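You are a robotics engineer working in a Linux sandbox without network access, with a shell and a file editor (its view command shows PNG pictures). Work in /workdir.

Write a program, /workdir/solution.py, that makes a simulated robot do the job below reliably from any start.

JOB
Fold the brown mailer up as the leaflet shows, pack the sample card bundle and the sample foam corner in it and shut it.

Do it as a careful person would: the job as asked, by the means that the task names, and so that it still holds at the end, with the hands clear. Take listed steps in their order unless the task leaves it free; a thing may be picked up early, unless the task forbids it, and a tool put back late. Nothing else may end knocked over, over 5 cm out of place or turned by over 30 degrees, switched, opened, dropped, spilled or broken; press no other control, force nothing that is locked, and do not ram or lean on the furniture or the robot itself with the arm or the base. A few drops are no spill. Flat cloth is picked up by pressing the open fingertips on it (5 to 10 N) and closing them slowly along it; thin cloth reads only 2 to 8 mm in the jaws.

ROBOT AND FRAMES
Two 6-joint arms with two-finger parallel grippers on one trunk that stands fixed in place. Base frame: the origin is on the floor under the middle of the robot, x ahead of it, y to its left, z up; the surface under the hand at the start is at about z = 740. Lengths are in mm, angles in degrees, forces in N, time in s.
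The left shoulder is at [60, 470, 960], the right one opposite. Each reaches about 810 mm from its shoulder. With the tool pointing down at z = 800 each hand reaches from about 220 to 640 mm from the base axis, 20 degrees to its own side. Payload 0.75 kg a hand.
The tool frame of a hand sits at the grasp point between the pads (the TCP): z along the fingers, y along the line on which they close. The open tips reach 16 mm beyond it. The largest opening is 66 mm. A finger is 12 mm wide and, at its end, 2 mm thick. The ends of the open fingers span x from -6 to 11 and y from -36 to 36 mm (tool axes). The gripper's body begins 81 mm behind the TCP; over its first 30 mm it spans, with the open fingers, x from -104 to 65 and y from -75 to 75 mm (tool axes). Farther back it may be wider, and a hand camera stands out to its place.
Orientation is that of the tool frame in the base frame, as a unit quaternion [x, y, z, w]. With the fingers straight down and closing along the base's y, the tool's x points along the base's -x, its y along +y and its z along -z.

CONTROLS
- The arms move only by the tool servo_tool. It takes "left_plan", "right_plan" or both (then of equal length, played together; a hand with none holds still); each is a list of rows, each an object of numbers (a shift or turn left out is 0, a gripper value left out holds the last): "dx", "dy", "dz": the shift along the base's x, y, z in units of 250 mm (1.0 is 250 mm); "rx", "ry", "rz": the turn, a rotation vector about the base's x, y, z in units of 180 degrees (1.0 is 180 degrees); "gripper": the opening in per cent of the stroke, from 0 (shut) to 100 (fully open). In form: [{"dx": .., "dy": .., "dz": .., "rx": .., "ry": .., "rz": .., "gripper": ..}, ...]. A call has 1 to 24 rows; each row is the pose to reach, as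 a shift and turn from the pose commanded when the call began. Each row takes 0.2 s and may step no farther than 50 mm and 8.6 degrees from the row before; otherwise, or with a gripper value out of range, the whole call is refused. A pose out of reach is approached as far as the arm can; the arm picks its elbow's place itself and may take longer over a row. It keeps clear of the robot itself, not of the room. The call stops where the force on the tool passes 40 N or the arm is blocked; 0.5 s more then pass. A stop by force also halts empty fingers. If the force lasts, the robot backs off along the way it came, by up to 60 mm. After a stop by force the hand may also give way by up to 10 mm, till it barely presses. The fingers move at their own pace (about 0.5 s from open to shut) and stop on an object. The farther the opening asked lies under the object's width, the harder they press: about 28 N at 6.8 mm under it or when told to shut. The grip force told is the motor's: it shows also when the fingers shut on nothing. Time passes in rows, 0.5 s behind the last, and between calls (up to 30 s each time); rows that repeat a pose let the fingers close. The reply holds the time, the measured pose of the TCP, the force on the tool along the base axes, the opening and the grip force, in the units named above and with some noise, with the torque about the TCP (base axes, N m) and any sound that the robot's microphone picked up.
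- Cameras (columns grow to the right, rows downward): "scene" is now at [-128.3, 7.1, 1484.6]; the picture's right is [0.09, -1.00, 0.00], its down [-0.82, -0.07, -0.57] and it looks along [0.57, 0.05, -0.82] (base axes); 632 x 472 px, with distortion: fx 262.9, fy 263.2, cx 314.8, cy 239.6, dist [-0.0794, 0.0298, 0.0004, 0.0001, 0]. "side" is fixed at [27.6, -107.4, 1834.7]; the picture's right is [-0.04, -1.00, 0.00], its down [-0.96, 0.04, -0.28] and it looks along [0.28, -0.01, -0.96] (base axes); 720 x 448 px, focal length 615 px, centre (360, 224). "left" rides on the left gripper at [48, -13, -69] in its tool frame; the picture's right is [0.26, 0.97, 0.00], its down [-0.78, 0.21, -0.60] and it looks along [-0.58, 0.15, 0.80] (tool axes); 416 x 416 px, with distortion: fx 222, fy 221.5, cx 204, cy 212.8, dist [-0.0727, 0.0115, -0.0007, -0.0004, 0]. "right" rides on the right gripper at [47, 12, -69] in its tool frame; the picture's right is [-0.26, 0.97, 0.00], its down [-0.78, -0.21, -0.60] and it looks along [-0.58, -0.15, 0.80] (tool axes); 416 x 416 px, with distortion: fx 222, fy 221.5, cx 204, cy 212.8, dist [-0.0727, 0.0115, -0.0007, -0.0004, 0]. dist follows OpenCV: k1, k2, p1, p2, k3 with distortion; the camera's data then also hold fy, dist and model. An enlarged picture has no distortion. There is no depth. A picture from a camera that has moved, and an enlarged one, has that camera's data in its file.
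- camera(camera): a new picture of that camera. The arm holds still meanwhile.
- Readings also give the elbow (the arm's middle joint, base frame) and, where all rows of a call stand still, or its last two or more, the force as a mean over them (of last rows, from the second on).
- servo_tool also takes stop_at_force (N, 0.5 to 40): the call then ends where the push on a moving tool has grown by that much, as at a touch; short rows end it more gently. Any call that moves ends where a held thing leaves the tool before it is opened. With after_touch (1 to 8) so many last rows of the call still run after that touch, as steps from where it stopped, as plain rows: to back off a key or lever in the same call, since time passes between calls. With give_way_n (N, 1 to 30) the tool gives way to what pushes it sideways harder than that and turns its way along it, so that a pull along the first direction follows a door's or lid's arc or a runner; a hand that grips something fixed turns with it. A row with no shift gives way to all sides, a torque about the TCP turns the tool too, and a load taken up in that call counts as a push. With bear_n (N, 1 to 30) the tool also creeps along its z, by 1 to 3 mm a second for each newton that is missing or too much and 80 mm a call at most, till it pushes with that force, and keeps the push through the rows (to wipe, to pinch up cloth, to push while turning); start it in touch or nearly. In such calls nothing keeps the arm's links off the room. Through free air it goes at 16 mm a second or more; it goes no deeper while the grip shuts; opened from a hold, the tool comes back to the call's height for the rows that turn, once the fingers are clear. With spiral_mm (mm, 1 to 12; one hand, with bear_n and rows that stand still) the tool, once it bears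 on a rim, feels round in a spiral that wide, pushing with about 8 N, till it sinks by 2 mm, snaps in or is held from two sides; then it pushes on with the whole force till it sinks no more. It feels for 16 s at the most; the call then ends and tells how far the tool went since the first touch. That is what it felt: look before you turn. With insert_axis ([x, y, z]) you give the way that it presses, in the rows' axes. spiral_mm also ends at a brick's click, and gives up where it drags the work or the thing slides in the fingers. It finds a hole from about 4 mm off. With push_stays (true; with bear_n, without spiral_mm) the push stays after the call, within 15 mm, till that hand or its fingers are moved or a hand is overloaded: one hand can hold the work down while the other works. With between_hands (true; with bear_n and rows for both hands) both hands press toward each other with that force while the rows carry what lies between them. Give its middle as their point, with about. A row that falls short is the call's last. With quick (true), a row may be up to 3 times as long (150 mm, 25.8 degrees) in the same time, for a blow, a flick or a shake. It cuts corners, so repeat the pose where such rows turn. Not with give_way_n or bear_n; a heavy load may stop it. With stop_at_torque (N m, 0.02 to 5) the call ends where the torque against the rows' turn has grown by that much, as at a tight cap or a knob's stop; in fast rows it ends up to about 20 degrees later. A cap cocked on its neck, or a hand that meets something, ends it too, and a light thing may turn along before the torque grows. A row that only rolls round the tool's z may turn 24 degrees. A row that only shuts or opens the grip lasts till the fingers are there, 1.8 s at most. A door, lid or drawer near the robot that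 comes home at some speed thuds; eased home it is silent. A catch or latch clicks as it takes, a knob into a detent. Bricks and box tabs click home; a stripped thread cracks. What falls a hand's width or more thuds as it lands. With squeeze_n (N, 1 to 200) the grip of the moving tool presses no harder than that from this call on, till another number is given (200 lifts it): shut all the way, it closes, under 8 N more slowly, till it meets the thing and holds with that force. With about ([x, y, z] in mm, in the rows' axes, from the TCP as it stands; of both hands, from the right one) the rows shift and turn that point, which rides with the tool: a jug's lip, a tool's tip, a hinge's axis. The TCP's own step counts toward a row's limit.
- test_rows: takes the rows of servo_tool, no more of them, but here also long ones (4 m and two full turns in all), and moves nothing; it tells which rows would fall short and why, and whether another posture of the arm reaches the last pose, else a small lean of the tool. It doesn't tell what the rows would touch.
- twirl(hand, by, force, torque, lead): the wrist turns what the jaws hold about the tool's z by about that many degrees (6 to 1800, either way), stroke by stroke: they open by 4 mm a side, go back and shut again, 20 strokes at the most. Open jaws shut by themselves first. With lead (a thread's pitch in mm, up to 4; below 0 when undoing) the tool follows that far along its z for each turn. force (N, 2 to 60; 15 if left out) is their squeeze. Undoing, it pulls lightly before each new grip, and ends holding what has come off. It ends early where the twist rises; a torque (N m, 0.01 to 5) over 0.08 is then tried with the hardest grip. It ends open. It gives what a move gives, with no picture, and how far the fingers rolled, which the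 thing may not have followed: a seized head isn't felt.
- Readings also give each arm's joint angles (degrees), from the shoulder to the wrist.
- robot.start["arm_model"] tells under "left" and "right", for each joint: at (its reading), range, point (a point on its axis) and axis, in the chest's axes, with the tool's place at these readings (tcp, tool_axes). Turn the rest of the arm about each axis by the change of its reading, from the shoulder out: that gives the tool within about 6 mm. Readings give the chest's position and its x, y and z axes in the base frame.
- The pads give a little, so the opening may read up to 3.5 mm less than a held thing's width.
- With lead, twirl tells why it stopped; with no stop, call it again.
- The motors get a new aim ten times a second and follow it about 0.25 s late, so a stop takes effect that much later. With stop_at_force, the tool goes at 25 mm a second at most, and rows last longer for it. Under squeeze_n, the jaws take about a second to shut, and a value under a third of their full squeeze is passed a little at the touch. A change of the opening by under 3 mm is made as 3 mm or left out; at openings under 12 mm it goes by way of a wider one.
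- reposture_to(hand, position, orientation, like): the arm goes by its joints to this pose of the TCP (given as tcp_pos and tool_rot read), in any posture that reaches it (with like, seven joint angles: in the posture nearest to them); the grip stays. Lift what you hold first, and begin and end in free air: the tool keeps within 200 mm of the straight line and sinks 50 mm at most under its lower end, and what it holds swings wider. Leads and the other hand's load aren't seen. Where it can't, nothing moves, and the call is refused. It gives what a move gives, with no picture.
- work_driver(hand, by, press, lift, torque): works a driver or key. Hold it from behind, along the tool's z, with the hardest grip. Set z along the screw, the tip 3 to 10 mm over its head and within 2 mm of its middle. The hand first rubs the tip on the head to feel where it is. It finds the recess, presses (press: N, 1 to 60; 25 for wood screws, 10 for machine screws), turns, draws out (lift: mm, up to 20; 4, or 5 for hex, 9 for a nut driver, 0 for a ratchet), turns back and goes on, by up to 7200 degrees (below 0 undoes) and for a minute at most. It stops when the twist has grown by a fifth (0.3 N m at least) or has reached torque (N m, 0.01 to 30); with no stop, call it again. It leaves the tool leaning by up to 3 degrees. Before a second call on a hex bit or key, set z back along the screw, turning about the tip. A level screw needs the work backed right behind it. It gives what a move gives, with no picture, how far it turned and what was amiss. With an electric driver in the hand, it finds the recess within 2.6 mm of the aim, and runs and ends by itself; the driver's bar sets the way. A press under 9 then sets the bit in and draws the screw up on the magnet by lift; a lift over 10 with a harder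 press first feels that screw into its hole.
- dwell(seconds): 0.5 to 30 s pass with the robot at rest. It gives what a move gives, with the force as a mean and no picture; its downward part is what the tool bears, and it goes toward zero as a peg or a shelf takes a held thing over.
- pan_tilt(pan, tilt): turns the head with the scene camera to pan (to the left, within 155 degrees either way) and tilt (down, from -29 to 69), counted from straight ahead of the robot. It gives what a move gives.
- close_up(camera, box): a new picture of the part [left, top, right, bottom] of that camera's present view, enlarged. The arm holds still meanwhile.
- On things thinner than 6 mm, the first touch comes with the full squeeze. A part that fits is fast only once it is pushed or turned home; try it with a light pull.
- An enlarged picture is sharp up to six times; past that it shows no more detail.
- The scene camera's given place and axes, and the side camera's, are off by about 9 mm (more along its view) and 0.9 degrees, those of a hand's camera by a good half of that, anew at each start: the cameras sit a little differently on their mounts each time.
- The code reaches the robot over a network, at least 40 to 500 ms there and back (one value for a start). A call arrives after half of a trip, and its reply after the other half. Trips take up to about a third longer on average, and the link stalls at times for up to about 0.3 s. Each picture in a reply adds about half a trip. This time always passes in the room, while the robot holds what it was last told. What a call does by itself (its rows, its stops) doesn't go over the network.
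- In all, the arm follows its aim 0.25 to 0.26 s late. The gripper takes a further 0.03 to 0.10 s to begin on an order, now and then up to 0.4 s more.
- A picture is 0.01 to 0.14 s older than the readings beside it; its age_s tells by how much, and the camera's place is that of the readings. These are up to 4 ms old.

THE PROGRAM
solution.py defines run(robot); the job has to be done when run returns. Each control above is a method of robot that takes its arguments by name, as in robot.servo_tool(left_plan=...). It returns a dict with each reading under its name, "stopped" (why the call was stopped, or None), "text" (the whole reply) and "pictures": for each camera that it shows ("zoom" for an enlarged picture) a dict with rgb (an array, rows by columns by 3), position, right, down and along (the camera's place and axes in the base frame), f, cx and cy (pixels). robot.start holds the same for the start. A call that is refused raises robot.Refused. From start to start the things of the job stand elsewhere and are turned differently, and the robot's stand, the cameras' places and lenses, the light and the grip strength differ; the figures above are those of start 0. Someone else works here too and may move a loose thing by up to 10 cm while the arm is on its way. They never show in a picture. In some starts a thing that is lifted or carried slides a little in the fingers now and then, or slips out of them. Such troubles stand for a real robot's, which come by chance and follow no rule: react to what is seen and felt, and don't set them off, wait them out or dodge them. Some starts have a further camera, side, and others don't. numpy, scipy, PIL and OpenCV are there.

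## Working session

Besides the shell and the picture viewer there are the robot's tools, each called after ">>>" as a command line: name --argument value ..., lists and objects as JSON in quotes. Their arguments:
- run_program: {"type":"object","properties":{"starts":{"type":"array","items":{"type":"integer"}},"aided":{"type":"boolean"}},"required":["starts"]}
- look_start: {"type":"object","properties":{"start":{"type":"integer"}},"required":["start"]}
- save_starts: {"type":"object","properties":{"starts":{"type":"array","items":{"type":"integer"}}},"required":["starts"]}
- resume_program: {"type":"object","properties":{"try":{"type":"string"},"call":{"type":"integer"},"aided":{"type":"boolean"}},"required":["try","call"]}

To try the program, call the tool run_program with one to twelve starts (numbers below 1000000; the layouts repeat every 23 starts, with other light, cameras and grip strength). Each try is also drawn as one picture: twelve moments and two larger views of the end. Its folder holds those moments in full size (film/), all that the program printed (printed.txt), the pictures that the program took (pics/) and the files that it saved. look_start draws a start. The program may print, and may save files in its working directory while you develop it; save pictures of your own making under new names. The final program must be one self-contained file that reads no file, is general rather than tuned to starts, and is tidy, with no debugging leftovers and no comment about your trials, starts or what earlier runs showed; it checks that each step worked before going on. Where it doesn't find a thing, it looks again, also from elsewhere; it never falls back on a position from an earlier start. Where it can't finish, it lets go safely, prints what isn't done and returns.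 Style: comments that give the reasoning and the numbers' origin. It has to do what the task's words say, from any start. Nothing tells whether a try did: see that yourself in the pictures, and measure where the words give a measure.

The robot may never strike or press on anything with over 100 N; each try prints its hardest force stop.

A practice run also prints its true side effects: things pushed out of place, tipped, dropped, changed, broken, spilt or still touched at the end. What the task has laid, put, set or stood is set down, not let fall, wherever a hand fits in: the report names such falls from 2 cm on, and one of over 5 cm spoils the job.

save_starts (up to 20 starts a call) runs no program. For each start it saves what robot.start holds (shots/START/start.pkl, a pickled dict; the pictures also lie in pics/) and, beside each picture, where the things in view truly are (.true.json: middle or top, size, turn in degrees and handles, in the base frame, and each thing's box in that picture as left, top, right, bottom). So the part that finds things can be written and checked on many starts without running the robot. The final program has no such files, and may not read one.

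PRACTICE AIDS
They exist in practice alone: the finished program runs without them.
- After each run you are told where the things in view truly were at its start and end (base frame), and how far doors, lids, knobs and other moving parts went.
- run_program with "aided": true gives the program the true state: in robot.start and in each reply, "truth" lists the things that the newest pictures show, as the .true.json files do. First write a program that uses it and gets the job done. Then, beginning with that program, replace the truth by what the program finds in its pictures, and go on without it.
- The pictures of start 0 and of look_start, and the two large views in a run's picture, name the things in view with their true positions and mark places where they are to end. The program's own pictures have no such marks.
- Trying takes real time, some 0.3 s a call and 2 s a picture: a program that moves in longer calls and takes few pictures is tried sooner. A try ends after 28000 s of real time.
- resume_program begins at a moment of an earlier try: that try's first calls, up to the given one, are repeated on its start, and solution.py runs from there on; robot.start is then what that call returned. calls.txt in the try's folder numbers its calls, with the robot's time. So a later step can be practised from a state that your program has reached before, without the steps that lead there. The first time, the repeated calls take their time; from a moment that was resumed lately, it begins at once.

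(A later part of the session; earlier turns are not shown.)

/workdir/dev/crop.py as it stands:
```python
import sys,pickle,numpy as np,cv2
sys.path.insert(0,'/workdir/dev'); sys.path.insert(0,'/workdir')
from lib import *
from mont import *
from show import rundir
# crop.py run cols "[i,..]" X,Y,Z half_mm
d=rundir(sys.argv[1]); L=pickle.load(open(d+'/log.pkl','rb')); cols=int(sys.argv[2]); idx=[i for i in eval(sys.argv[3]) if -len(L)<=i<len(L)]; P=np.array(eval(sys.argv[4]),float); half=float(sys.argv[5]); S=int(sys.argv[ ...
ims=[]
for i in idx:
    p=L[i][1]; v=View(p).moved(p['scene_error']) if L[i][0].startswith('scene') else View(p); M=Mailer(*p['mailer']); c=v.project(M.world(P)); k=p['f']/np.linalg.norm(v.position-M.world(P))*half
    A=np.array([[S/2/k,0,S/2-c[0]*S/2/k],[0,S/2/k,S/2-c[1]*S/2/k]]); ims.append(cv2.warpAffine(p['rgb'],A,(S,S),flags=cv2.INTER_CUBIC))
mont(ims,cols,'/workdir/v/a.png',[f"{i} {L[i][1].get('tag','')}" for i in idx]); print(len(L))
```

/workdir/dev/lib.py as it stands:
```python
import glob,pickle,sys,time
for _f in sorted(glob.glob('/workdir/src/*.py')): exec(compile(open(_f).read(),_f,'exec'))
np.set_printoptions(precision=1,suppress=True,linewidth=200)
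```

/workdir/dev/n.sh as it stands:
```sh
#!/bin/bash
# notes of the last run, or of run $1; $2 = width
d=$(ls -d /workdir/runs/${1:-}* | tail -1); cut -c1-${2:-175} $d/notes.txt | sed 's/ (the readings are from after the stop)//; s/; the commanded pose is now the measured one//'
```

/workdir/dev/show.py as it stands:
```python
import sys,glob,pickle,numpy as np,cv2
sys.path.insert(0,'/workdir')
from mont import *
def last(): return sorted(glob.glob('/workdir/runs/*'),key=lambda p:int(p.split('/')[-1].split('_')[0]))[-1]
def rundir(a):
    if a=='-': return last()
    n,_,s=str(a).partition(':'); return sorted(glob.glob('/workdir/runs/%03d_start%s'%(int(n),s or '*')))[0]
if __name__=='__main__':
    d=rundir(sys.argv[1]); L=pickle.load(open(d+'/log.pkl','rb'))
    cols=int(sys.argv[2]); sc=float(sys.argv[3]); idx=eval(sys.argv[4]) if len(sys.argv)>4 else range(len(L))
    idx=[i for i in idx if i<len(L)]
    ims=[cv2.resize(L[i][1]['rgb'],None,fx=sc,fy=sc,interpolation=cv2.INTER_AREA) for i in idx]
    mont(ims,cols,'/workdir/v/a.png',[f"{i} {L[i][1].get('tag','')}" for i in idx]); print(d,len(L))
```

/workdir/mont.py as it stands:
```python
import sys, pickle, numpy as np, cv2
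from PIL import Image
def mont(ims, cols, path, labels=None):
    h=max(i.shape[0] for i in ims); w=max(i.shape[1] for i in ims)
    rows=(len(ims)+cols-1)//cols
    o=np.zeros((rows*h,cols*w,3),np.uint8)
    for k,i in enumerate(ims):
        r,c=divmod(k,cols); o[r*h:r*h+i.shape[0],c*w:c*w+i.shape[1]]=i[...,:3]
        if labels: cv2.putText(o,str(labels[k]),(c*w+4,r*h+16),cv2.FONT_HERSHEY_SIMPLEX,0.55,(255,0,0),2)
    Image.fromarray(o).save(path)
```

```bash
cd /workdir; cat src/a_geom.py src/b_model.py src/d_arm.py
```

```text
import contextlib
import itertools
import re

import cv2
import numpy as np
from scipy.optimize import least_squares
from scipy.spatial.transform import Rotation

HANDS = ('left', 'right')
SIDE = {'left': -1, 'right': 1}      # sign of the mailer's X on that hand's side
OTHER = {'left': 'right', 'right': 'left'}
# All work is done in the base frame lowered onto the table top.
TABLE = np.array([0.0, 0.0, 740.0])


class Failed(Exception):
    """A step could not be done; the text says which."""


class Moved(Failed):
    """The mailer is not where the hands went for it."""


def unit(v):
    v = np.asarray(v, float)
    return v / np.linalg.norm(v)


def spin(vector):
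    """Rotation matrix of a rotation vector in radians."""
    return cv2.Rodrigues(np.asarray(vector, float))[0]


def rot(axis, degrees):
    return spin(unit(axis) * np.radians(degrees))


def turn_between(R0, R1):
    return Rotation.from_matrix(R1 @ R0.T).as_rotvec()


def yawed(degrees):
    return rot([0, 0, 1], degrees)


def aim(fingers, camera):
    """Tool orientation with the fingers along one direction and the camera side (+x) toward another."""
    z = unit(fingers)
    y = unit(np.cross(z, camera))
    return np.c_[np.cross(y, z), y, z]


def wrap(degrees, period=360):
    return (degrees + period / 2) % period - period / 2


# ---------------------------------------------------------------- the mailer
# Mailer frame: origin under the middle of the base, X along it to the right, Y toward the lid.
BOARD = 3.0
HALF_X, HALF_Y = 93.2, 56.6          # creases of the side walls and of the front and back wall


def make_panels():
    """The flat blank's panels: parent, crease and outline in mm; 'cut' lists the free edges."""
    panels = {}

    def add(name, parent, crease, outward, outline, cut):
        panels[name] = dict(parent=parent, crease=np.array([*crease, BOARD / 2]),
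                            axis=np.cross([*outward, 0], [0, 0, 1.0]), outline=np.array(outline, float), cut=cut)

    def arc(x, y, r, first, last, n):
        return [(x + r * np.cos(a), y + r * np.sin(a)) for a in np.radians(np.linspace(first, last, n))]

    add('base', None, (0, 0), (1, 0), [(-93.2, -56.6), (93.2, -56.6), (93.2, 56.6), (-93.2, 56.6)], [])
    add('front', 'base', (0, -56.6), (0, -1),
        [(-90, -56.6), (-90, -119)] + arc(0, -119, 11, 180, 0, 5) + [(90, -119), (90, -56.6)], range(1, 7))
    add('back', 'base', (0, 56.6), (0, 1), [(90, 56.6), (90, 119.5), (-90, 119.5), (-90, 56.6)], [])
    add('lid', 'back', (0, 119.5), (0, 1), [(82, 119.5), (82, 229), (-82, 229), (-82, 119.5)], [])
    add('flap', 'lid', (0, 229), (0, 1),
        [(78, 229)] + arc(58, 267, 20, 0, 90, 4) + arc(-58, 267, 20, 90, 180, 4) + [(-78, 229)], range(9))
    for hand, s in SIDE.items():
        def add_side(name, parent, x, outline, cut):
            add(f'{hand} {name}', parent, (s * x, 0), (s, 0), [(s * a, b) for a, b in outline], cut)

        add_side('outer', 'base', 93.2, [(93.2, -58), (156.3, -58), (156.3, 58), (93.2, 58)], [0, 2])
        add_side('top', f'{hand} outer', 156.3, [(156.3, -54), (163.1, -54), (163.1, 54), (156.3, 54)], [])
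        add_side('inner', f'{hand} top', 163.1,
                 [(163.1, -54)] + [(225.4, y) for y in (-51, -42, -18, 18, 42, 51)] + [(163.1, 54)], [0, 1, 3, 5, 6])
        for t, wall in ((-1, 'front'), (1, 'back')):
            add_side(f'{wall} ear', wall, 90,
                     [(90, t * 59.5), (143, t * 59.5), (143, t * 101), (118, t * 115), (90, t * 117)], range(4))
        add_side('wing', 'lid', 82,
                 [(82, 121.5), (100, 126), (116, 136), (129, 151), (137, 168), (137, 203), (82, 223)], range(6))
    return panels


PANELS = make_panels()


class Mailer:
    """Where the mailer lies and how far each crease is folded (degrees, inward)."""

    def __init__(self, x, y, yaw, folds=None):
        self.x, self.y, self.yaw = x, y, yaw
        self.folds = {name: 0.0 for name in PANELS if name != 'base'} | (folds or {})

    def but(self, folds=None):
        return Mailer(self.x, self.y, self.yaw, self.folds | (folds or {}))

    def toward(self, goal, part):
        return Mailer(self.x + part * (goal.x - self.x), self.y + part * (goal.y - self.y),
                      self.yaw + part * wrap(goal.yaw - self.yaw), self.folds)

    def off(self, other):
        """The larger of the shift and of what the turn makes at the side walls, in mm."""
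        return max(np.hypot(other.x - self.x, other.y - self.y), 120 * np.radians(abs(wrap(other.yaw - self.yaw))))

    @property
    def axes(self):
        return yawed(self.yaw)

    def world(self, point):
        return np.asarray(point, float) @ self.axes.T + [self.x, self.y, 0]

    def local(self, point):
        return (np.asarray(point, float) - [self.x, self.y, 0]) @ self.axes

    def placed(self):
        """For each panel the rotation and shift that carry it from the flat blank into the room."""
        out = {'base': (self.axes, np.array([self.x, self.y, 0.0]))}
        for name, fold in self.folds.items():
            panel = PANELS[name]
            R, t = out[panel['parent']]
            Q = spin(panel['axis'] * np.radians(fold))
            out[name] = (R @ Q, t + R @ (panel['crease'] - Q @ panel['crease']))
        return out

    def on(self, name, x, y):
        """Mailer-frame place of the point of a panel that lies at x, y in the flat blank."""
        R, t = self.placed()[name]
        return self.local(R @ [x, y, BOARD / 2] + t)


# ---------------------------------------------------------------- the arms
JOINTS = [0, 1, 3, 4, 5, 6]          # the third of the seven readings is a fixed joint
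OPEN = 66.0
TIP = np.array([2.5, 0.0, 16.0])     # middle between the finger ends, in the tool frame
# The soft joints: degrees of give for each N m, and the usual size of three causes of lag with how much they vary:
# a constant, a sag for each N m of gravity, and friction (which at the shoulder grows with the load).
GIVE = np.radians([0.75, 0.26, 0.27, 0.7, 0.55, 0.7])
USUAL_LAG = np.radians([[0, 0, 0.25], [0.35, 0.09, 0.6], [0, 0.19, 0.55], [0, 0.4, 0.23], [0, 0.3, 0.25], [0, 0, 0.38]])
LAG_SPREAD = np.radians([0.3, 0.05, 0.12])
LAG_NOISE = np.radians(0.25)


class Way:
    """A pose of the TCP to pass through, the opening (None keeps it) and the force to exert there."""

    def __init__(self, p, R, opening=None, push=(0, 0, 0)):
        self.p, self.R, self.opening, self.push = np.asarray(p, float), R, opening, np.asarray(push, float)


class Arm:
    """One arm's kinematics, the errors of its readings, and how its soft joints lag behind their command."""

    def __init__(self, hand, start):
        model, chest = start['arm_model'][hand], np.array(start['chest position']) - TABLE
        self.hand = hand
        self.rest = np.radians(np.array(model['at'])[JOINTS])
        self.limits = np.radians(np.array(model['range'])[JOINTS])
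        self.points = np.array(model['point'])[JOINTS] + chest
        self.axes = np.array([unit(a) for a in np.array(model['axis'])[JOINTS]])
        self.tcp = np.array(model['tcp']) + chest
        self.tool = Rotation.from_matrix(np.array(model['tool_axes']).T).as_matrix()
        self.errors = np.zeros(18)       # joint zeros; shift and turn of the arm's foot; the same of its camera
        self.lag_terms, self.lag_doubt = USUAL_LAG.copy(), np.array([np.diag(LAG_SPREAD ** 2)] * 6)
        self.read(start)
        self.wanted, self.command, self.heading = self.q, self.q, np.zeros(6)
        self.opening, self.push, self.synced = OPEN, np.zeros(3), False
        self.trim = np.zeros(3)          # a local correction of the aim

    def read(self, reply):
        self.q = np.radians(np.array(reply[self.hand + '_joint angles'])[JOINTS])
        self.force = np.array(reply[self.hand + '_force'])
        self.width = reply[self.hand + '_gripper_width']

    def chain(self, q):
        """TCP, tool axes, joint places and joint axes as the robot itself reckons them."""
        R, t, points, axes = np.eye(3), np.zeros(3), [], []
        for point, axis, angle in zip(self.points, self.axes, q - self.rest):
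            points.append(R @ point + t)
            axes.append(R @ axis)
            Q = spin(axis * angle)
            R, t = R @ Q, t + R @ (point - Q @ point)
        return R @ self.tcp + t, R @ self.tool, np.array(points), np.array(axes)

    def pose(self, q=None, errors=None):
        """The true TCP and tool axes at these joint readings."""
        errors = self.errors if errors is None else errors
        p, R = self.chain((self.q if q is None else q) + errors[:6])[:2]
        Q = spin(errors[9:12])
        return self.points[1] + errors[6:9] + Q @ (p - self.points[1]), Q @ R

    def solve(self, p, R, q, limited=True):
        """Joint readings near q for a true pose, or None where it is out of reach."""
        for _ in range(40):
            p1, R1 = self.pose(q)
            miss = np.r_[p - p1, 200 * turn_between(R1, R)]      # 200 mm: from the wrist to the TCP
            if np.abs(miss).max() < 0.05:
                return q if not limited or ((q > self.limits[:, 0]) & (q < self.limits[:, 1])).all() else None
            tcp, _, points, axes = self.chain(q + self.errors[:6])
            J = np.r_[np.cross(axes, tcp - points).T, 200 * axes.T]
            step = np.linalg.solve(J.T @ J + 4 * np.eye(6), J.T @ miss)
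            q = q + step * min(1, 0.4 / np.abs(step).max())
        return None

    def posture(self, p, R, bend=1):
        """The posture for a pose: elbow up, and the wrist bent downward (1) or upward (-1)."""
        away = p - self.points[0]
        waist = np.arctan2(away[1], away[0]) * np.sign(self.axes[0, 2])
        q = self.solve(p, R, np.r_[waist, np.radians([10, 100, 0, 70, 0])], limited=False)
        if q is None:
            return None
        if wrap(q[4], 2 * np.pi) * bend < 0:
            q = q * [1, 1, 1, 1, -1, 1] + [0, 0, 0, np.pi, 0, np.pi]
        return self.solve(p, R, wrap(q, 2 * np.pi))

    def load(self, q):
        """Gravity's torque on the joints, from rough link masses (kg); only its change with posture matters."""
        p, R, points, axes = self.chain(q)
        masses = ((0.8, 1, 0.3 * points[1] + 0.7 * points[2]), (0.55, 2, 0.4 * points[2] + 0.6 * points[3]),
                  (0.4, 3, 0.4 * points[3] + 0.6 * points[4]), (0.85, 5, p - 110 * R[:, 2]))
        torque = np.zeros(6)
        for mass, last, centre in masses:
            torque[:last + 1] += mass * (axes * np.cross(centre - points, [0, 0, -0.00981])).sum(1)[:last + 1]
        return torque

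    def lag_causes(self, q, heading):
        load = self.load(q)
        return np.c_[np.ones(6), load, -heading * np.array([1, 0.08 + 0.142 * abs(load[1]), 1, 1, 1, 1])]

    def lag(self, q, heading):
        """Reading minus command in free air, for joints that last moved in the given senses."""
        return (self.lag_terms * self.lag_causes(q, heading)).sum(1)

    def learn(self, joints):
        """Refines the lag terms of these joints with the lag now read (a Kalman update)."""
        causes, surprise = self.lag_causes(self.q, self.heading), self.q - self.command - self.lag(self.q, self.heading)
        for k in np.flatnonzero(joints):
            gain = self.lag_doubt[k] @ causes[k] / (causes[k] @ self.lag_doubt[k] @ causes[k] + LAG_NOISE ** 2)
            self.lag_terms[k] += gain * np.clip(surprise[k], -3 * LAG_NOISE, 3 * LAG_NOISE)
            self.lag_doubt[k] -= np.outer(gain, causes[k] @ self.lag_doubt[k])

    def lead(self, q, push):
        """How far the joints must be commanded beyond q for the fingertips to exert a force."""
        p, R, points, axes = self.chain(q)
        return GIVE * (np.cross(axes, p + R @ TIP - points) @ push) / 1000


def between(pose0, pose1, step, turn, least=1):
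    """Evenly spaced poses after pose0 up to pose1, at most step mm and turn degrees apart."""
    (p0, R0), (p1, R1) = pose0, pose1
    v = turn_between(R0, R1)
    n = int(max(1, least, np.ceil(np.linalg.norm(p1 - p0) / step), np.ceil(np.degrees(np.linalg.norm(v)) / turn)))
    return [(p0 + (p1 - p0) * i / n, spin(v * i / n) @ R0) for i in range(1, n + 1)]


class Arms:
    """Moves both arms along true poses; each joint is commanded ahead by its sag and friction."""

    def __init__(self, robot):
        self.robot = robot
        self.arm = {hand: Arm(hand, robot.start) for hand in HANDS}
        self.reply = robot.start

    clicks = 0

    def take(self, reply):
        self.reply = reply
        self.clicks += str(reply.get('heard', '')).count('click')
        for arm in self.arm.values():
            arm.read(reply)
        return reply

    def reposture(self, hand, p, R, bend=1):
        """Goes to a pose by the robot's own joint move; after this the command is known in absolute terms."""
        arm = self.arm[hand]
        q = arm.posture(p, R, bend)
        if q is None:
            raise Failed(f'the {hand} arm does not reach {np.round(p + TABLE)}')
        command = q - arm.lag(q, 0)
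        p, R = arm.chain(command)[:2]
        self.take(self.robot.reposture_to(hand=hand, position=(p + TABLE).tolist(), orientation=Rotation.from_matrix(R).as_quat().tolist(),
                                          like=np.insert(np.degrees(command), 2, 0).tolist()))
        arm.command, arm.wanted, arm.push, arm.trim, arm.synced = command, q, np.zeros(3), np.zeros(3), True

    def rows(self, commands):
        """Rows for the first commands, as many as one call takes, and how many commands are done after each."""
        plans, done = {hand: [] for hand in commands}, []
        begin = last = {hand: self.arm[hand].chain(self.arm[hand].command)[:2] for hand in commands}
        for i in range(max(map(len, commands.values()))):
            now = {hand: path[min(i, len(path) - 1)] for hand, path in commands.items()}
            poses = {hand: self.arm[hand].chain(q)[:2] for hand, (q, _) in now.items()}
            steps = {hand: between(last[hand], poses[hand], 49, 8.5) for hand in commands}
            count = max(map(len, steps.values()))
            if len(done) + count > 24:
                break
            for hand, (p0, R0) in begin.items():
                for p, R in steps[hand] + steps[hand][-1:] * (count - len(steps[hand])):
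                    values = np.r_[(p - p0) / 250, turn_between(R0, R) / np.pi]
                    plans[hand].append(dict(zip(('dx', 'dy', 'dz', 'rx', 'ry', 'rz'), values.tolist())))
                    if now[hand][1] is not None:
                        plans[hand][-1]['gripper'] = float(100 * now[hand][1] / OPEN)
            done += [i] * (count - 1) + [i + 1]
            last = poses
        return {hand + '_plan': plan for hand, plan in plans.items()}, done

    def play(self, commands, carrying=False, **options):
        """Sends lists of (joint command, opening); returns False if the robot was stopped on the way."""
        moving = list(commands)
        while True:
            plans, done = self.rows(commands)
            reply = self.take(self.robot.servo_tool(**plans, **options))
            stopped, short = reply['stopped'], re.search(r'(left|right) hand out of reach.*', reply['text'])
            row = re.search(r'row (\d+)', stopped or (short[0] if short else ''))
            count = max(1, done[min(int(row[1]), len(done)) - 1] if row else done[-1])
            for hand, path in commands.items():
                arm = self.arm[hand]
                arm.command = path[:count][-1][0]
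                arm.opening = next((g for _, g in path[:count][::-1] if g is not None), arm.opening)
            if short and not stopped:
                # The robot ends a call at a row that it cannot reach, and its command is then a little off ours.
                self.say('SHORT', short[0][50:])
                for hand in moving:
                    arm = self.arm[hand]
                    arm.wanted, arm.synced = arm.q, arm.synced and hand != short[1]
                return False
            if not stopped and count >= max(map(len, commands.values())):
                return True
            commands = {hand: path[count:] or path[-1:] for hand, path in commands.items()}
            if not stopped:
                continue
            # A stop resets the commands of both arms, so a hand that holds still has to take up its push again.
            still = {hand: [(arm.command, None)] * 2 for hand, arm in self.arm.items() if hand not in moving}
            for arm in self.arm.values():
                arm.command, arm.synced = arm.q - arm.lag(arm.q, 0), False
            commands |= still
            # A panel that slides along the fingers is also reported as a lost load; that is no reason to stop.
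            if carrying or 'left the tool' not in stopped:
                for hand in moving:
                    self.arm[hand].wanted, self.arm[hand].push = self.arm[hand].q, np.zeros(3)
                if still:
                    self.play(still)
                return False

    def move(self, ways, step=40, turn=7, free=True, steady=False, **options):
        """Moves hands through lists of Ways, in rows of step mm and turn degrees; free says that nothing is touched."""
        commands, ends = {}, {}
        for hand, way in ways.items():
            arm, commands[hand] = self.arm[hand], []
            q, heading, push, run = arm.wanted, arm.heading, arm.push, np.zeros(6)
            last, goal = arm.pose(q), q + arm.lead(q, push)
            for point in way:
                p, next_push = point.p + arm.trim, point.push
                # A push grows by 4 N a row at most, so that the lagging arm lands softly.
                poses = between(last, (p, point.R), step, turn, np.ceil(np.abs(next_push - push).max() / 4))
                for pose, force in zip(poses, np.linspace(push, next_push, len(poses) + 1)[1:]):
                    q = arm.solve(*pose, q)
                    if q is None:
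                        raise Failed(f'the {hand} arm does not reach {np.round(pose[0] + TABLE)}')
                    change = q + arm.lead(q, force) - goal
                    goal = goal + change
                    heading = heading if steady else np.clip(heading + change / np.radians(0.08), -1, 1)
                    run = np.where(run * change >= 0, run, 0) + change
                    commands[hand].append((goal - arm.lag(q, heading), point.opening))
                last, push = (p, point.R), next_push
            ends[hand] = q, heading, push, run
        if not self.play(commands, **options):
            return False
        for hand, (q, heading, push, run) in ends.items():
            arm = self.arm[hand]
            arm.wanted, arm.heading, arm.push = q, heading, push
            if free and arm.synced and not push.any():
                # Only a joint that has run clear of its sticking range tells anything about its lag.
                arm.learn(np.abs(run) > np.radians(0.7))
        return True
```

```bash
cd /workdir; cat src/f_cell.py src/g_hands.py
```

```text
# ---------------------------------------------------------------- the work cell
DOWN = aim([0, 0, -1], [-1, 0, 0])
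REST = {'left': np.array([300.0, 400, 210]), 'right': np.array([300.0, -400, 210])}
# Hand poses for calibrating: lean of the fingers forward and inward, turn about the vertical, distance of the camera.
# None leans straight away from the shoulder, where the wrist would be singular.
SURVEY = ((0.0, 0.0, -20, 290), (0.5, -0.2, -50, 230), (0.3, -0.3, -100, 250), (0.0, 0.0, -90, 210), (-0.25, 0.3, -70, 280),
          (-0.3, 0.6, 10, 270), (-0.4, 0.6, 60, 230), (0.1, 0.2, 100, 260), (0.0, 0.2, 40, 220), (0.2, 0.1, -10, 240))


class Cell(Arms):
    """The arms together with the cameras and what is known of the mailer."""

    def __init__(self, robot):
        super().__init__(robot)
        self.overview = View(robot.start['pictures']['scene'])
        self.scene_error, self.gains = np.zeros(6), (1, 1, 1)
        self.mailer = None

    def picture(self, camera, gains=(1, 1, 1)):
        return View(self.robot.camera(camera=camera)['pictures'][camera], gains)

    def scene(self):
        return self.picture('scene', self.gains).moved(self.scene_error)

    def hand_view(self, hand):
        """A picture of a hand's camera, with the camera where the calibration puts it."""
        (p, R), mount = self.arm[hand].pose(), self.arm[hand].mount
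        return self.picture(hand).at(p + R @ mount.position, R @ mount.axes)

    def close_up(self, points):
        """An enlarged scene picture that holds the given points."""
        pixels = self.overview.moved(self.scene_error).project(points)
        size = self.overview.size
        half = np.minimum(size / 2, size * max(((np.ptp(pixels, axis=0) / 2 + 8) / size).max(), 1 / 12))
        middle = np.clip((pixels.min(0) + pixels.max(0)) / 2, half, size - half)
        box = [int(v) for v in (*(middle - half), *(middle + half))]
        return View(self.robot.close_up(camera='scene', box=box)['pictures']['zoom'], self.gains).moved(self.scene_error)

    def mailer_view(self, mailer):
        return self.close_up(edge_points(mailer, self.overview.position)[0])

    def fit_mailer(self, view, guess, folds=None, slack=10.0):
        """Fits the place, and the creases in folds (name: expected error in degrees), to a view."""
        folds = folds or {}

        def changed(x):
            return Mailer(guess.x + x[0], guess.y + x[1], guess.yaw + x[2],
                          guess.folds | {name: guess.folds[name] + d for name, d in zip(folds, x[3:])})

        scale = view.data['f'] / np.linalg.norm(view.position - guess.world([0, 0, 0]))     # pixels per mm
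        reaches = [max(4, round(slack * scale * k)) for k in (2, 2, 1.2, 0.7)] + [4, 4]
        x, _, count, share = fit_outline(lambda x: (view, changed(x)), [slack, slack, slack / 3, *folds.values()], reaches)
        return changed(x), count, share

    def find_blank(self):
        guess = search_mailer(self.scene(), Mailer(350, 0, 0), range(0, 360, 4), 260)
        view = self.mailer_view(guess)
        blank = self.fit_mailer(view, guess)[0]
        _, _, count, share = self.fit_camera(view, blank)
        return (blank, view) if count > 120 and share > 0.6 else (None, None)

    @staticmethod
    def fit_camera(view, blank):
        return fit_outline(lambda x: (view.moved(x), blank), [12] * 3 + [0.02] * 3, (30, 30, 20, 12, 8, 5, 4))

    def survey_poses(self, hand, blank):
        """Hand poses from which the hand's camera looks at the blank."""
        s = -SIDE[hand]
        for forward, inward, yaw, distance in SURVEY:
            R = aim([forward, -s * inward, -1], yawed(s * yaw) @ [-1, 0, 0])
            target = np.array([min(blank.x + 40, 390), blank.y + s * 50, 0])
            p = target - R @ (distance * unit([-0.58, 0.15 * s, 0.8]) + [48, -13 * s, -69])
            # Stay above the deck's edge, short of the leaflet and within easy reach.
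            yield np.array([np.clip(p[0], 250, 370), s * np.clip(s * p[1], -20, 400), max(p[2], 115)]), R

    def survey(self, hand, blank):
        """Pictures of the blank from many postures; each gives the true pose of the camera relative to the blank."""
        arm, fixes, corners = self.arm[hand], [], []
        for p, R in self.survey_poses(hand, blank):
            if arm.solve(p, R, arm.wanted) is None:
                continue
            self.move({hand: [Way(p, R, OPEN)]}, step=48, turn=8)
            view = self.picture(hand)
            p, R = arm.pose()
            mount = view.at((view.position - p) @ R, R.T @ view.axes)
            corners.append([find_finger_corner(view, mount.project(finger_corner(side, arm.width)), side) for side in (-1, 1)])
            x, information, count, share = fit_outline(lambda x: (view.moved(x), blank), [20] * 3 + [0.06] * 3,
                                                       (35, 35, 30, 20, 12, 8, 5, 4))
            if count > 60 and share > 0.6:
                # Play in the joints adds about 0.5 mm and 0.1 degrees to the fit's own uncertainty.
                doubt = np.linalg.inv(information) + np.diag([0.5] * 3 + [0.002] * 3) ** 2
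                fixes.append((arm.q, view.moved(x), np.linalg.cholesky(np.linalg.inv(doubt)).T))
        self.move({hand: [Way(REST[hand], DOWN, OPEN)]}, step=48, turn=8)
        return fixes, mount, np.median(corners, 0), arm.width

    def calibrate(self):
        """Finds the errors of both arms and of the scene camera, with the flat blank as the gauge."""
        blank, view = self.find_blank()
        if blank is None:
            return False
        for arm in self.arm.values():
            arm.errors = np.zeros(18)
        surveys = {hand: self.survey(hand, blank) for hand in HANDS}
        again = self.find_blank()[0]
        if (again is None or np.hypot(again.x - blank.x, again.y - blank.y) > 2 or abs(wrap(again.yaw - blank.yaw)) > 1
                or min(len(s[0]) for s in surveys.values()) < 5):
            return False
        # Expected sizes: joint zeros, the arm's foot, the camera's mount; then the blank's place and the table's height.
        sizes = np.r_[np.radians([1, 1, 1, 2.5, 2.5, 2.5]), [4] * 3, np.radians([0.3] * 3), [4] * 3, np.radians([0.35] * 3)]
        sizes = np.r_[sizes, sizes, 20, 20, 10, 0.03]

        def misses(x):
            out, pivot, Q = [x / sizes], blank.world([0, 0, 0]), spin([0, 0, x[39]])
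            for hand, errors in zip(HANDS, (x[:18], x[18:36])):
                fixes, mount, corners, width = surveys[hand]
                mount = mount.moved(errors[12:])
                out.append((mount.project([finger_corner(side, width) for side in (-1, 1)]) - corners).ravel() / 0.8)
                for q, seen, weight in fixes:
                    p, R = self.arm[hand].pose(q, errors)
                    position = pivot + x[36:39] + Q @ (seen.position - pivot)
                    out.append(weight @ np.r_[p + R @ mount.position - position, turn_between(Q @ seen.axes, R @ mount.axes)])
            return np.concatenate(out)

        x = least_squares(misses, np.zeros(40), x_scale=sizes, loss='soft_l1', f_scale=2).x
        for hand, errors in zip(HANDS, (x[:18], x[18:36])):
            errors[8] -= x[38]
            self.arm[hand].errors, self.arm[hand].mount = errors, surveys[hand][1].moved(errors[12:])
        self.mailer = Mailer(blank.x + x[36], blank.y + x[37], blank.yaw + np.degrees(x[39]))
        change = self.fit_camera(view, self.mailer)[0]
        self.scene_error = np.r_[self.scene_error[:3] + change[:3],
                                 turn_between(np.eye(3), spin(change[3:]) @ spin(self.scene_error[3:]))]
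        return True

    def prepare(self):
        for hand in HANDS:
            self.reposture(hand, REST[hand], DOWN)
        self.gains = white_balance(self.scene())
        if not any(self.calibrate() for _ in range(3)):
            raise Failed('the flat mailer was not found')
        self.room = Room(self.scene(), self.mailer)

    def look(self, expected=None, measure=()):
        """Finds the mailer again, its creases being about as expected, and measures the creases named."""
        guess, before = self.mailer.but(expected), self.mailer.folds
        for _ in range(3):
            view = self.close_up(np.vstack([edge_points(m, self.overview.position)[0] for m in (self.mailer, guess)]))
            found = search_mailer(view, guess, range(-44, 45, 4), 130)
            if np.hypot(found.x - guess.x, found.y - guess.y) < 20 and abs(wrap(found.yaw - guess.yaw)) < 10:
                break
            guess = self.mailer = search_mailer(self.scene(), guess, range(-60, 61, 4), 170)
        tensor = contrast(view, view.scale(found))
        loose = {name: 5 for name in ('back', 'lid', 'flap') if guess.folds['back'] > 5}
        mailer = self.fit_mailer(view, found, loose, 6)[0]
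        for name in measure:
            # What hangs on the panel is either as expected or, if the step failed, as it was.
            unchanged = mailer.but({other: before[other] for other in carried(name)})
            bases = [mailer] + [unchanged] * any(unchanged.folds[other] != mailer.folds[other] for other in carried(name)[1:])
            mailer = max((base.but({name: float(angle)}) for base in bases for angle in range(-50 if 'ear' in name else -4, 131, 4)),
                         key=lambda m: edge_support(view, tensor, m, name))
        self.mailer = self.fit_mailer(view, mailer, loose | dict.fromkeys(measure, 3), 4)[0]
        return view


# ---------------------------------------------------------------- simple moves
UP = np.array([0.0, 0.0, 1.0])


def finger(R, toward, opening):
    """The end of the finger that lies toward a direction, in the tool frame."""
    return TIP + [0, np.sign(R[:, 1] @ toward) * opening / 2, 0]


class Hands(Cell):
    """Moves that the steps of the job are made of; places are in the mailer's frame."""

    def way(self, point, R, opening=None, tip=TIP, push=(0, 0, 0)):
        R = self.mailer.axes @ R
        return Way(self.mailer.world(point) - R @ tip, R, opening, self.mailer.axes @ push)

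    def where(self, hand, tip=TIP):
        p, R = self.arm[hand].pose()
        return self.mailer.local(p + R @ tip)

    def comfort(self, hand, ways, mailers=None):
        """The worst margin along some poses: to the room and the mailer in mm, and to the joints' limits and singular bends."""
        arm, worst = self.arm[hand], 30
        edges = [edge_points(m, self.overview.position)[0][::3] for m in mailers or [self.mailer]]
        q = arm.posture(ways[0].p, ways[0].R)
        for way, near in zip(ways, itertools.cycle(edges)):
            q = None if q is None else arm.solve(way.p, way.R, q)
            if q is None:
                return -np.inf
            angles = np.degrees(q)
            worst = min(worst, self.room.clearance(way) - 8, off_hand(way, near) - 14,
                        abs(angles[4]) - 8, angles[2] - 35, 152 - angles[2], 170 - np.abs(angles[[3, 5]]).max())
        return worst

    def go(self, hand, *ways, **options):
        return self.move({hand: ways}, **options)

    def touch(self, hand, *ways, step=6, turn=4, **options):
        """A slow move in contact."""
        return self.move({hand: ways}, step=step, turn=turn, free=False, **options)

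    def wait(self, seconds):
        self.take(self.robot.dwell(seconds=seconds))

    def swing(self, **goals):
        """Takes hands through free air by their joints, never lower than the lower end of the way."""
        ways = {}
        for hand, goal in goals.items():
            arm = self.arm[hand]
            arm.trim = np.zeros(3)
            q = arm.posture(goal.p, goal.R)
            if q is None:
                raise Failed(f'the {hand} arm does not reach {np.round(goal.p + TABLE)}')
            count = 1 + int(np.abs(q - arm.wanted).max() / np.radians(4.5))
            poses = [arm.pose(between_q) for between_q in np.linspace(arm.wanted, q, count + 1)]
            floor = min(poses[0][0][2], goal.p[2])
            ways[hand] = [Way([*p[:2], max(p[2], floor)], R, goal.opening) for p, R in poses[1:]]
        return self.move(ways, step=48, turn=8.4)

    def shift(self, hand, by, opening=None, **options):
        """Ends any push and moves straight from where the hand is."""
        arm = self.arm[hand]
        p, R = arm.pose()
        arm.wanted, arm.trim = arm.q, np.zeros(3)
        return self.go(hand, Way(p + self.mailer.axes @ by, R, opening), **options)

    def rest(self, *hands):
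        self.swing(**{hand: Way(REST[hand], DOWN) for hand in hands})
        for hand in hands:
            if not self.arm[hand].synced or np.linalg.norm(self.arm[hand].pose()[0] - REST[hand]) > 8:
                self.reposture(hand, REST[hand], DOWN)

    def settle(self, hand, way, within=0.8):
        """Goes to a pose in free air and trims the aim until the fingertips stand over it."""
        arm = self.arm[hand]
        for attempt in range(4):
            self.go(hand, way, free=attempt == 0)
            p, R = arm.pose()
            miss = (way.p + way.R @ TIP - p - R @ TIP) * [1, 1, 0]
            if np.abs(miss).max() < within:
                break
            arm.trim = arm.trim + miss

    def follow(self, hand, *ways, step=9, give=20):
        """A slow move against a light load: what the soft arm lags behind is added to its aim, up to give mm."""
        arm = self.arm[hand]
        for way in ways:
            for _ in range(3):
                self.touch(hand, way, step=step, turn=6)
                p, R = arm.pose()
                miss = way.p + way.R @ TIP - p - R @ TIP
                arm.trim = arm.trim + 0.7 * miss
                arm.trim *= give / max(give, np.linalg.norm(arm.trim))
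                if np.linalg.norm(miss) < 3.5:
                    break

    def press(self, hand, way):
        """Comes down on a surface and bears on it."""
        return self.touch(hand, *[Way(way.p, way.R, way.opening)] * 2, way, step=4)

    def hold(self, hand, point, R, force=20):
        """Pins the mailer to the table with the shut fingertips."""
        point, back = np.array([*point, 6.0][:3]), -R[:, 2]
        self.swing(**{hand: self.way(point + 50 * back + 75 * UP, R, 0)})
        self.go(hand, self.way(point + 12 * UP, R))
        self.press(hand, self.way(point, R, push=-force * UP))
        self.confirm()

    def confirm(self):
        """Someone may have moved the mailer while a hand was on its way; once it is pinned, nobody can."""
        before = self.mailer
        self.mailer = search_mailer(self.close_up(before.world([[x, y, 0] for x in (-260, 260) for y in (-130, 300)])),
                                    before, range(-24, 25, 4), 120)
        self.say('confirm', self.mailer.off(before)) if self.mailer.off(before) > 9 else 0
        if self.mailer.off(before) > 18:
            raise Moved('the mailer keeps being moved')
        self.mailer = before

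    def let_go(self, hand):
        self.shift(hand, 12 * UP, step=6, free=False)
        back = -self.mailer.axes.T @ self.arm[hand].pose()[1][:, 2]
        self.shift(hand, 50 * back + 65 * UP)
```

```bash
cd /workdir; python3 dev/crop.py 106 3 "[86,87,88,89,90,96]" "(60,0,40)" 130 420; dev/n.sh 106 200 | tail -60
```

```text
129
    drag (-125, -15, 5) (125, -15, 5)
#308 look 346 7 -92 (+3 +0 +1 t0)  
  50 l[-75,31,7] w0 F[1,1,28] r[123,44,33] w0 F[0,2,-1] | back=52 rbe=53 [343,7,-93,0] 
  125 l[-75,31,7] w0 F[0,1,28] r[69,47,37] w0 F[2,-2,1] | rbe=132 [343,7,-93,0] 
  150 l[-75,31,7] w0 F[0,0,28] r[56,55,29] w0 F[2,-1,1] | rbe=155 [343,7,-93,0] 
#329 look 345 8 -92 (+2 +1 +1 t0) rbe=81/80 
  50 l[-122,44,33] w0 F[-2,1,0] r[20,1,4] w0 F[-4,3,23] | back=50 front=67 lbe=53 [343,7,-93,0] 
  125 l[-69,46,37] w0 F[-2,-2,1] r[20,1,4] w0 F[-5,3,23] | front=67 lbe=130 [343,7,-93,0] 
  150 l[-55,55,28] w0 F[-2,-1,2] r[20,1,4] w0 F[-5,3,24] | front=67 lbe=156 [342,7,-93,0] 
#351 look 344 6 -92 (+2 +0 +1 t0) lbe=82/81 
CK ears 351
    drag (-125, 35, 5) (125, -15, 5)
#361 look 390 11 -92 (+2 +1 +1 t0)  
  under l[-11,1,5] w0 F[1,2,28] r[159,2,17] w40 F[1,-2,1] | front=68 ri=29 [388,10,-93,0] 
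  raised l[-11,1,5] w0 F[2,1,29] r[134,4,40] w47 F[2,0,-2] | front=68 ri=25 ro=25 [388,10,-93,0] 
  raised l[-12,0,5] w0 F[2,1,30] r[114,3,54] w60 F[2,0,-1] | front=68 ri=25 ro=40 [388,10,-93,0] 
  raised l[-12,0,5] w0 F[0,1,28] r[88,3,72] w66 F[2,0,-4] | front=68 ri=25 ro=71 [388,10,-93,0] 
#383 look 388 12 -92 (+2 +1 +1 t0) ro=35/32 
#384 look 388 12 -92 (+2 +1 +1 t0) back=45/nan 
  gripped l[-92,50,38] w2 F[1,0,2] | flap=0 front=68 lbe=90 [387,13,-92,0] 
  clamped l[-92,21,23] w3 F[-2,-2,16] | back=85 flap=0 front=68 lbe=90 lw=15 lid=-2 [381,13,-91,0] 
  roll 60 l[-94,23,20] w2 F[-2,0,12] r[77,12,62] w45 F[2,-2,7] | back=89 lbe=90 lw=12 rbe=89 rfe=105 ri=100 ro=82 rt=8 [384,16,-92,0] 
  roll 89 l[-95,23,20] w2 F[-2,1,12] r[72,13,63] w36 F[-7,4,16] | back=89 lbe=90 lw=12 rbe=90 rfe=122 ri=107 ro=90 [384,16,-92,0] 
  over l[82,-37,84] w0 F[-2,0,1] r[74,12,63] w33 F[-5,2,18] | back=86 flap=0 front=71 rbe=94 rfe=121 ri=108 ro=91 [384,15,-92,0]  c[-419, 2, 8] yaw62 t0 f[359, 40, 8] yaw27 t0
  eased l[78,-30,76] w0.0 F[-4,-3,35] r[75,13,64] w30.4 F[-6,3,17] g10 | 91.7 -0.4 106.0 foot u28.8 z52.0 b60 f72 [384,15,-92,0]
  pressed 29 l[79,-31,76] w0.0 F[-4,-3,38] r[75,13,63] w30.4 F[-6,4,19] g9 | 91.7 0.2 105.4 foot u28.8 z51.9 b60 f72 [384,15,-92,0]
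STOP 422 stopped in row 2 (left hand): the force on the tool passed its limit at 41 N
STOP 423 stopped in row 4 (left hand): the force on the tool passed its limit at 40 N
  eased 5 l[76,-26,78] w0.0 F[0,0,2] r[74,14,65] w25.7 F[0,-1,3] g3 | 92.7 3.9 101.4 foot u27.3 z51.1 b59 f73 [384,16,-92,0]
  eased 3 l[76,-26,78] w0.0 F[-1,-1,0] r[75,16,65] w25.1 F[-6,3,24] g4 | 93.1 4.4 101.1 foot u27.0 z50.4 b59 f73 [384,16,-92,0]
  opened l[76,-26,78] w0.0 F[-1,0,0] r[76,15,66] w24.4 F[-3,-1,7] g9 | 92.7 2.3 103.0 foot u27.5 z51.1 b58 f73 [384,15,-92,0]
#440 look 402 15 -84 (+18 -1 +8 t0) ro=87/53 rw=3/-0 ~ ri=17/64 rbe=90/80
#448 look 400 15 -85 (+16 -1 +7 t0)  ~ ri=90/64 rt=90/1 ro=90/50 rbe=90/80
CK right 448
    confirm 16.0
  under l[-158,1,19] w40 F[-2,-1,1] r[46,1,4] w0 F[-2,1,31] | back=56 front=73 li=30 lo=4 rbe=80 ri=107 ro=27 rt=6 [385,16,-91,0] 
  raised l[-133,3,41] w47 F[-3,0,-2] r[46,1,4] w0 F[-2,1,30] | back=56 front=73 li=25 lo=28 rbe=80 ri=107 ro=27 rt=6 [385,16,-91,0] 
  raised l[-113,2,54] w60 F[-3,-1,-2] r[46,1,4] w0 F[-2,1,30] | back=56 front=73 li=25 lo=42 rbe=80 ri=107 ro=27 rt=6 [385,16,-91,0] 
  raised l[-87,1,71] w66 F[-1,1,-3] r[46,1,4] w0 F[-2,1,30] | back=56 front=73 li=25 lo=74 rbe=80 ri=107 ro=27 rt=6 [385,16,-91,0] 
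  roll 60 l[-78,12,63] w44 F[-4,-4,11] r[46,1,4] w0 F[-2,2,29] | back=56 front=70 lbe=111 lfe=138 li=69 lo=102 lt=20 rbe=80 ri=107 ro=27 rt=6 [385,16,-91,0] 
  roll 89 l[-71,13,66] w23 F[4,1,23] r[46,1,4] w0 F[-1,0,29] | back=56 front=68 lbe=109 lfe=128 li=83 lo=101 lt=10 rbe=80 ri=107 ro=27 rt=6 [385,16,-91,0] 
  over l[-74,12,66] w21 F[2,-1,25] r[-78,-36,82] w0 F[2,-2,2] | back=59 flap=0 front=67 lbe=108 lfe=122 li=96 lo=99 lt=4 lw=15 lid=2 rbe=80 rfe=86 [385,16,-91,0]  c[-413, 42, 8] yaw55 t0 f[363, -17, 8
  eased l[-74,13,66] w20.8 F[1,1,24] r[-82,-41,76] w0.0 F[-3,-3,39] g10 | 98.9 5.8 95.2 foot u20.3 z48.2 b59 f60 [385,16,-91,0]
STOP 492 stopped in row 1 (right hand): the force on the tool passed its limit at 46 N
  eased 5 l[-75,14,67] w21.1 F[-2,-1,2] r[-83,-44,75] w0.0 F[0,-3,37] g5 | 98.8 9.6 90.6 foot u19.7 z49.0 b59 f60 [385,16,-91,0]
  eased 3 l[-75,13,66] w21.4 F[2,0,27] r[-83,-43,76] w0.0 F[0,-3,39] g4 | 98.7 11.8 88.8 foot u19.6 z48.7 b58 f60 [385,16,-91,0]
STOP 497 stopped in row 2 (right hand): the force on the tool passed its limit at 40 N
  opened l[-75,14,67] w21.4 F[0,1,1] r[-83,-43,76] w0.0 F[-2,-3,36] g3 | 98.6 12.2 87.9 foot u19.5 z49.3 b58 f60 [386,16,-91,0]
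#512 look 448 10 -92 (+63 -4 -1 t0) lo=104/57 lw=13/15 ~ li=90/57 lt=90/8 ri=90/64 rt=90/1 ro=90/41 rbe=90/80
#520 look 438 11 -92 (+54 -3 -1 t0)  ~ li=90/58 lt=90/8 ri=90/64 rt=90/1 lo=90/57 ro=90/41 rbe=90/80
CK left 520
    drag (-75, -24, 65) (75, -24, 65)
#532 look 355 6 -94 (+41 -5 -1 t0)  ~ li=90/60 ri=90/60 lt=90/7 rt=90/1 lo=90/19 lbe=90/69 ro=90/24 rbe=90/80
#533 look 355 15 -94 (+41 +4 -1 t0)  ~ li=90/60 ri=90/60 lt=90/7 rt=90/1 lo=90/19 lbe=90/69 ro=90/24 rbe=90/80
    load card bundle 6.88
    pick card bundle [-2. -1.  0.] 0.0 0.86
    gripped 49.2 [-419.4   17.1    2.6]
#546 look 353 6 -93 (+39 -5 -0 t0)  ~ li=90/60 lt=90/7 lo=90/19 lbe=90/69 ri=90/60 back=93/52 front=90/70 lid=-25/3 rt=90/1
  over l[-28,0,80] w49 F[-3,-2,1] | back=49 front=70 li=85 lo=77 lt=12 lid=3 rbe=80 rfe=86 [318,-41,-89,0]  c[-26, -2, 86] yaw-1 t0 f[350, 83, 8] yaw28 t0
STOP 549 stopped in row 9 (left hand): the force on the tool passed its limit at 40 N
```

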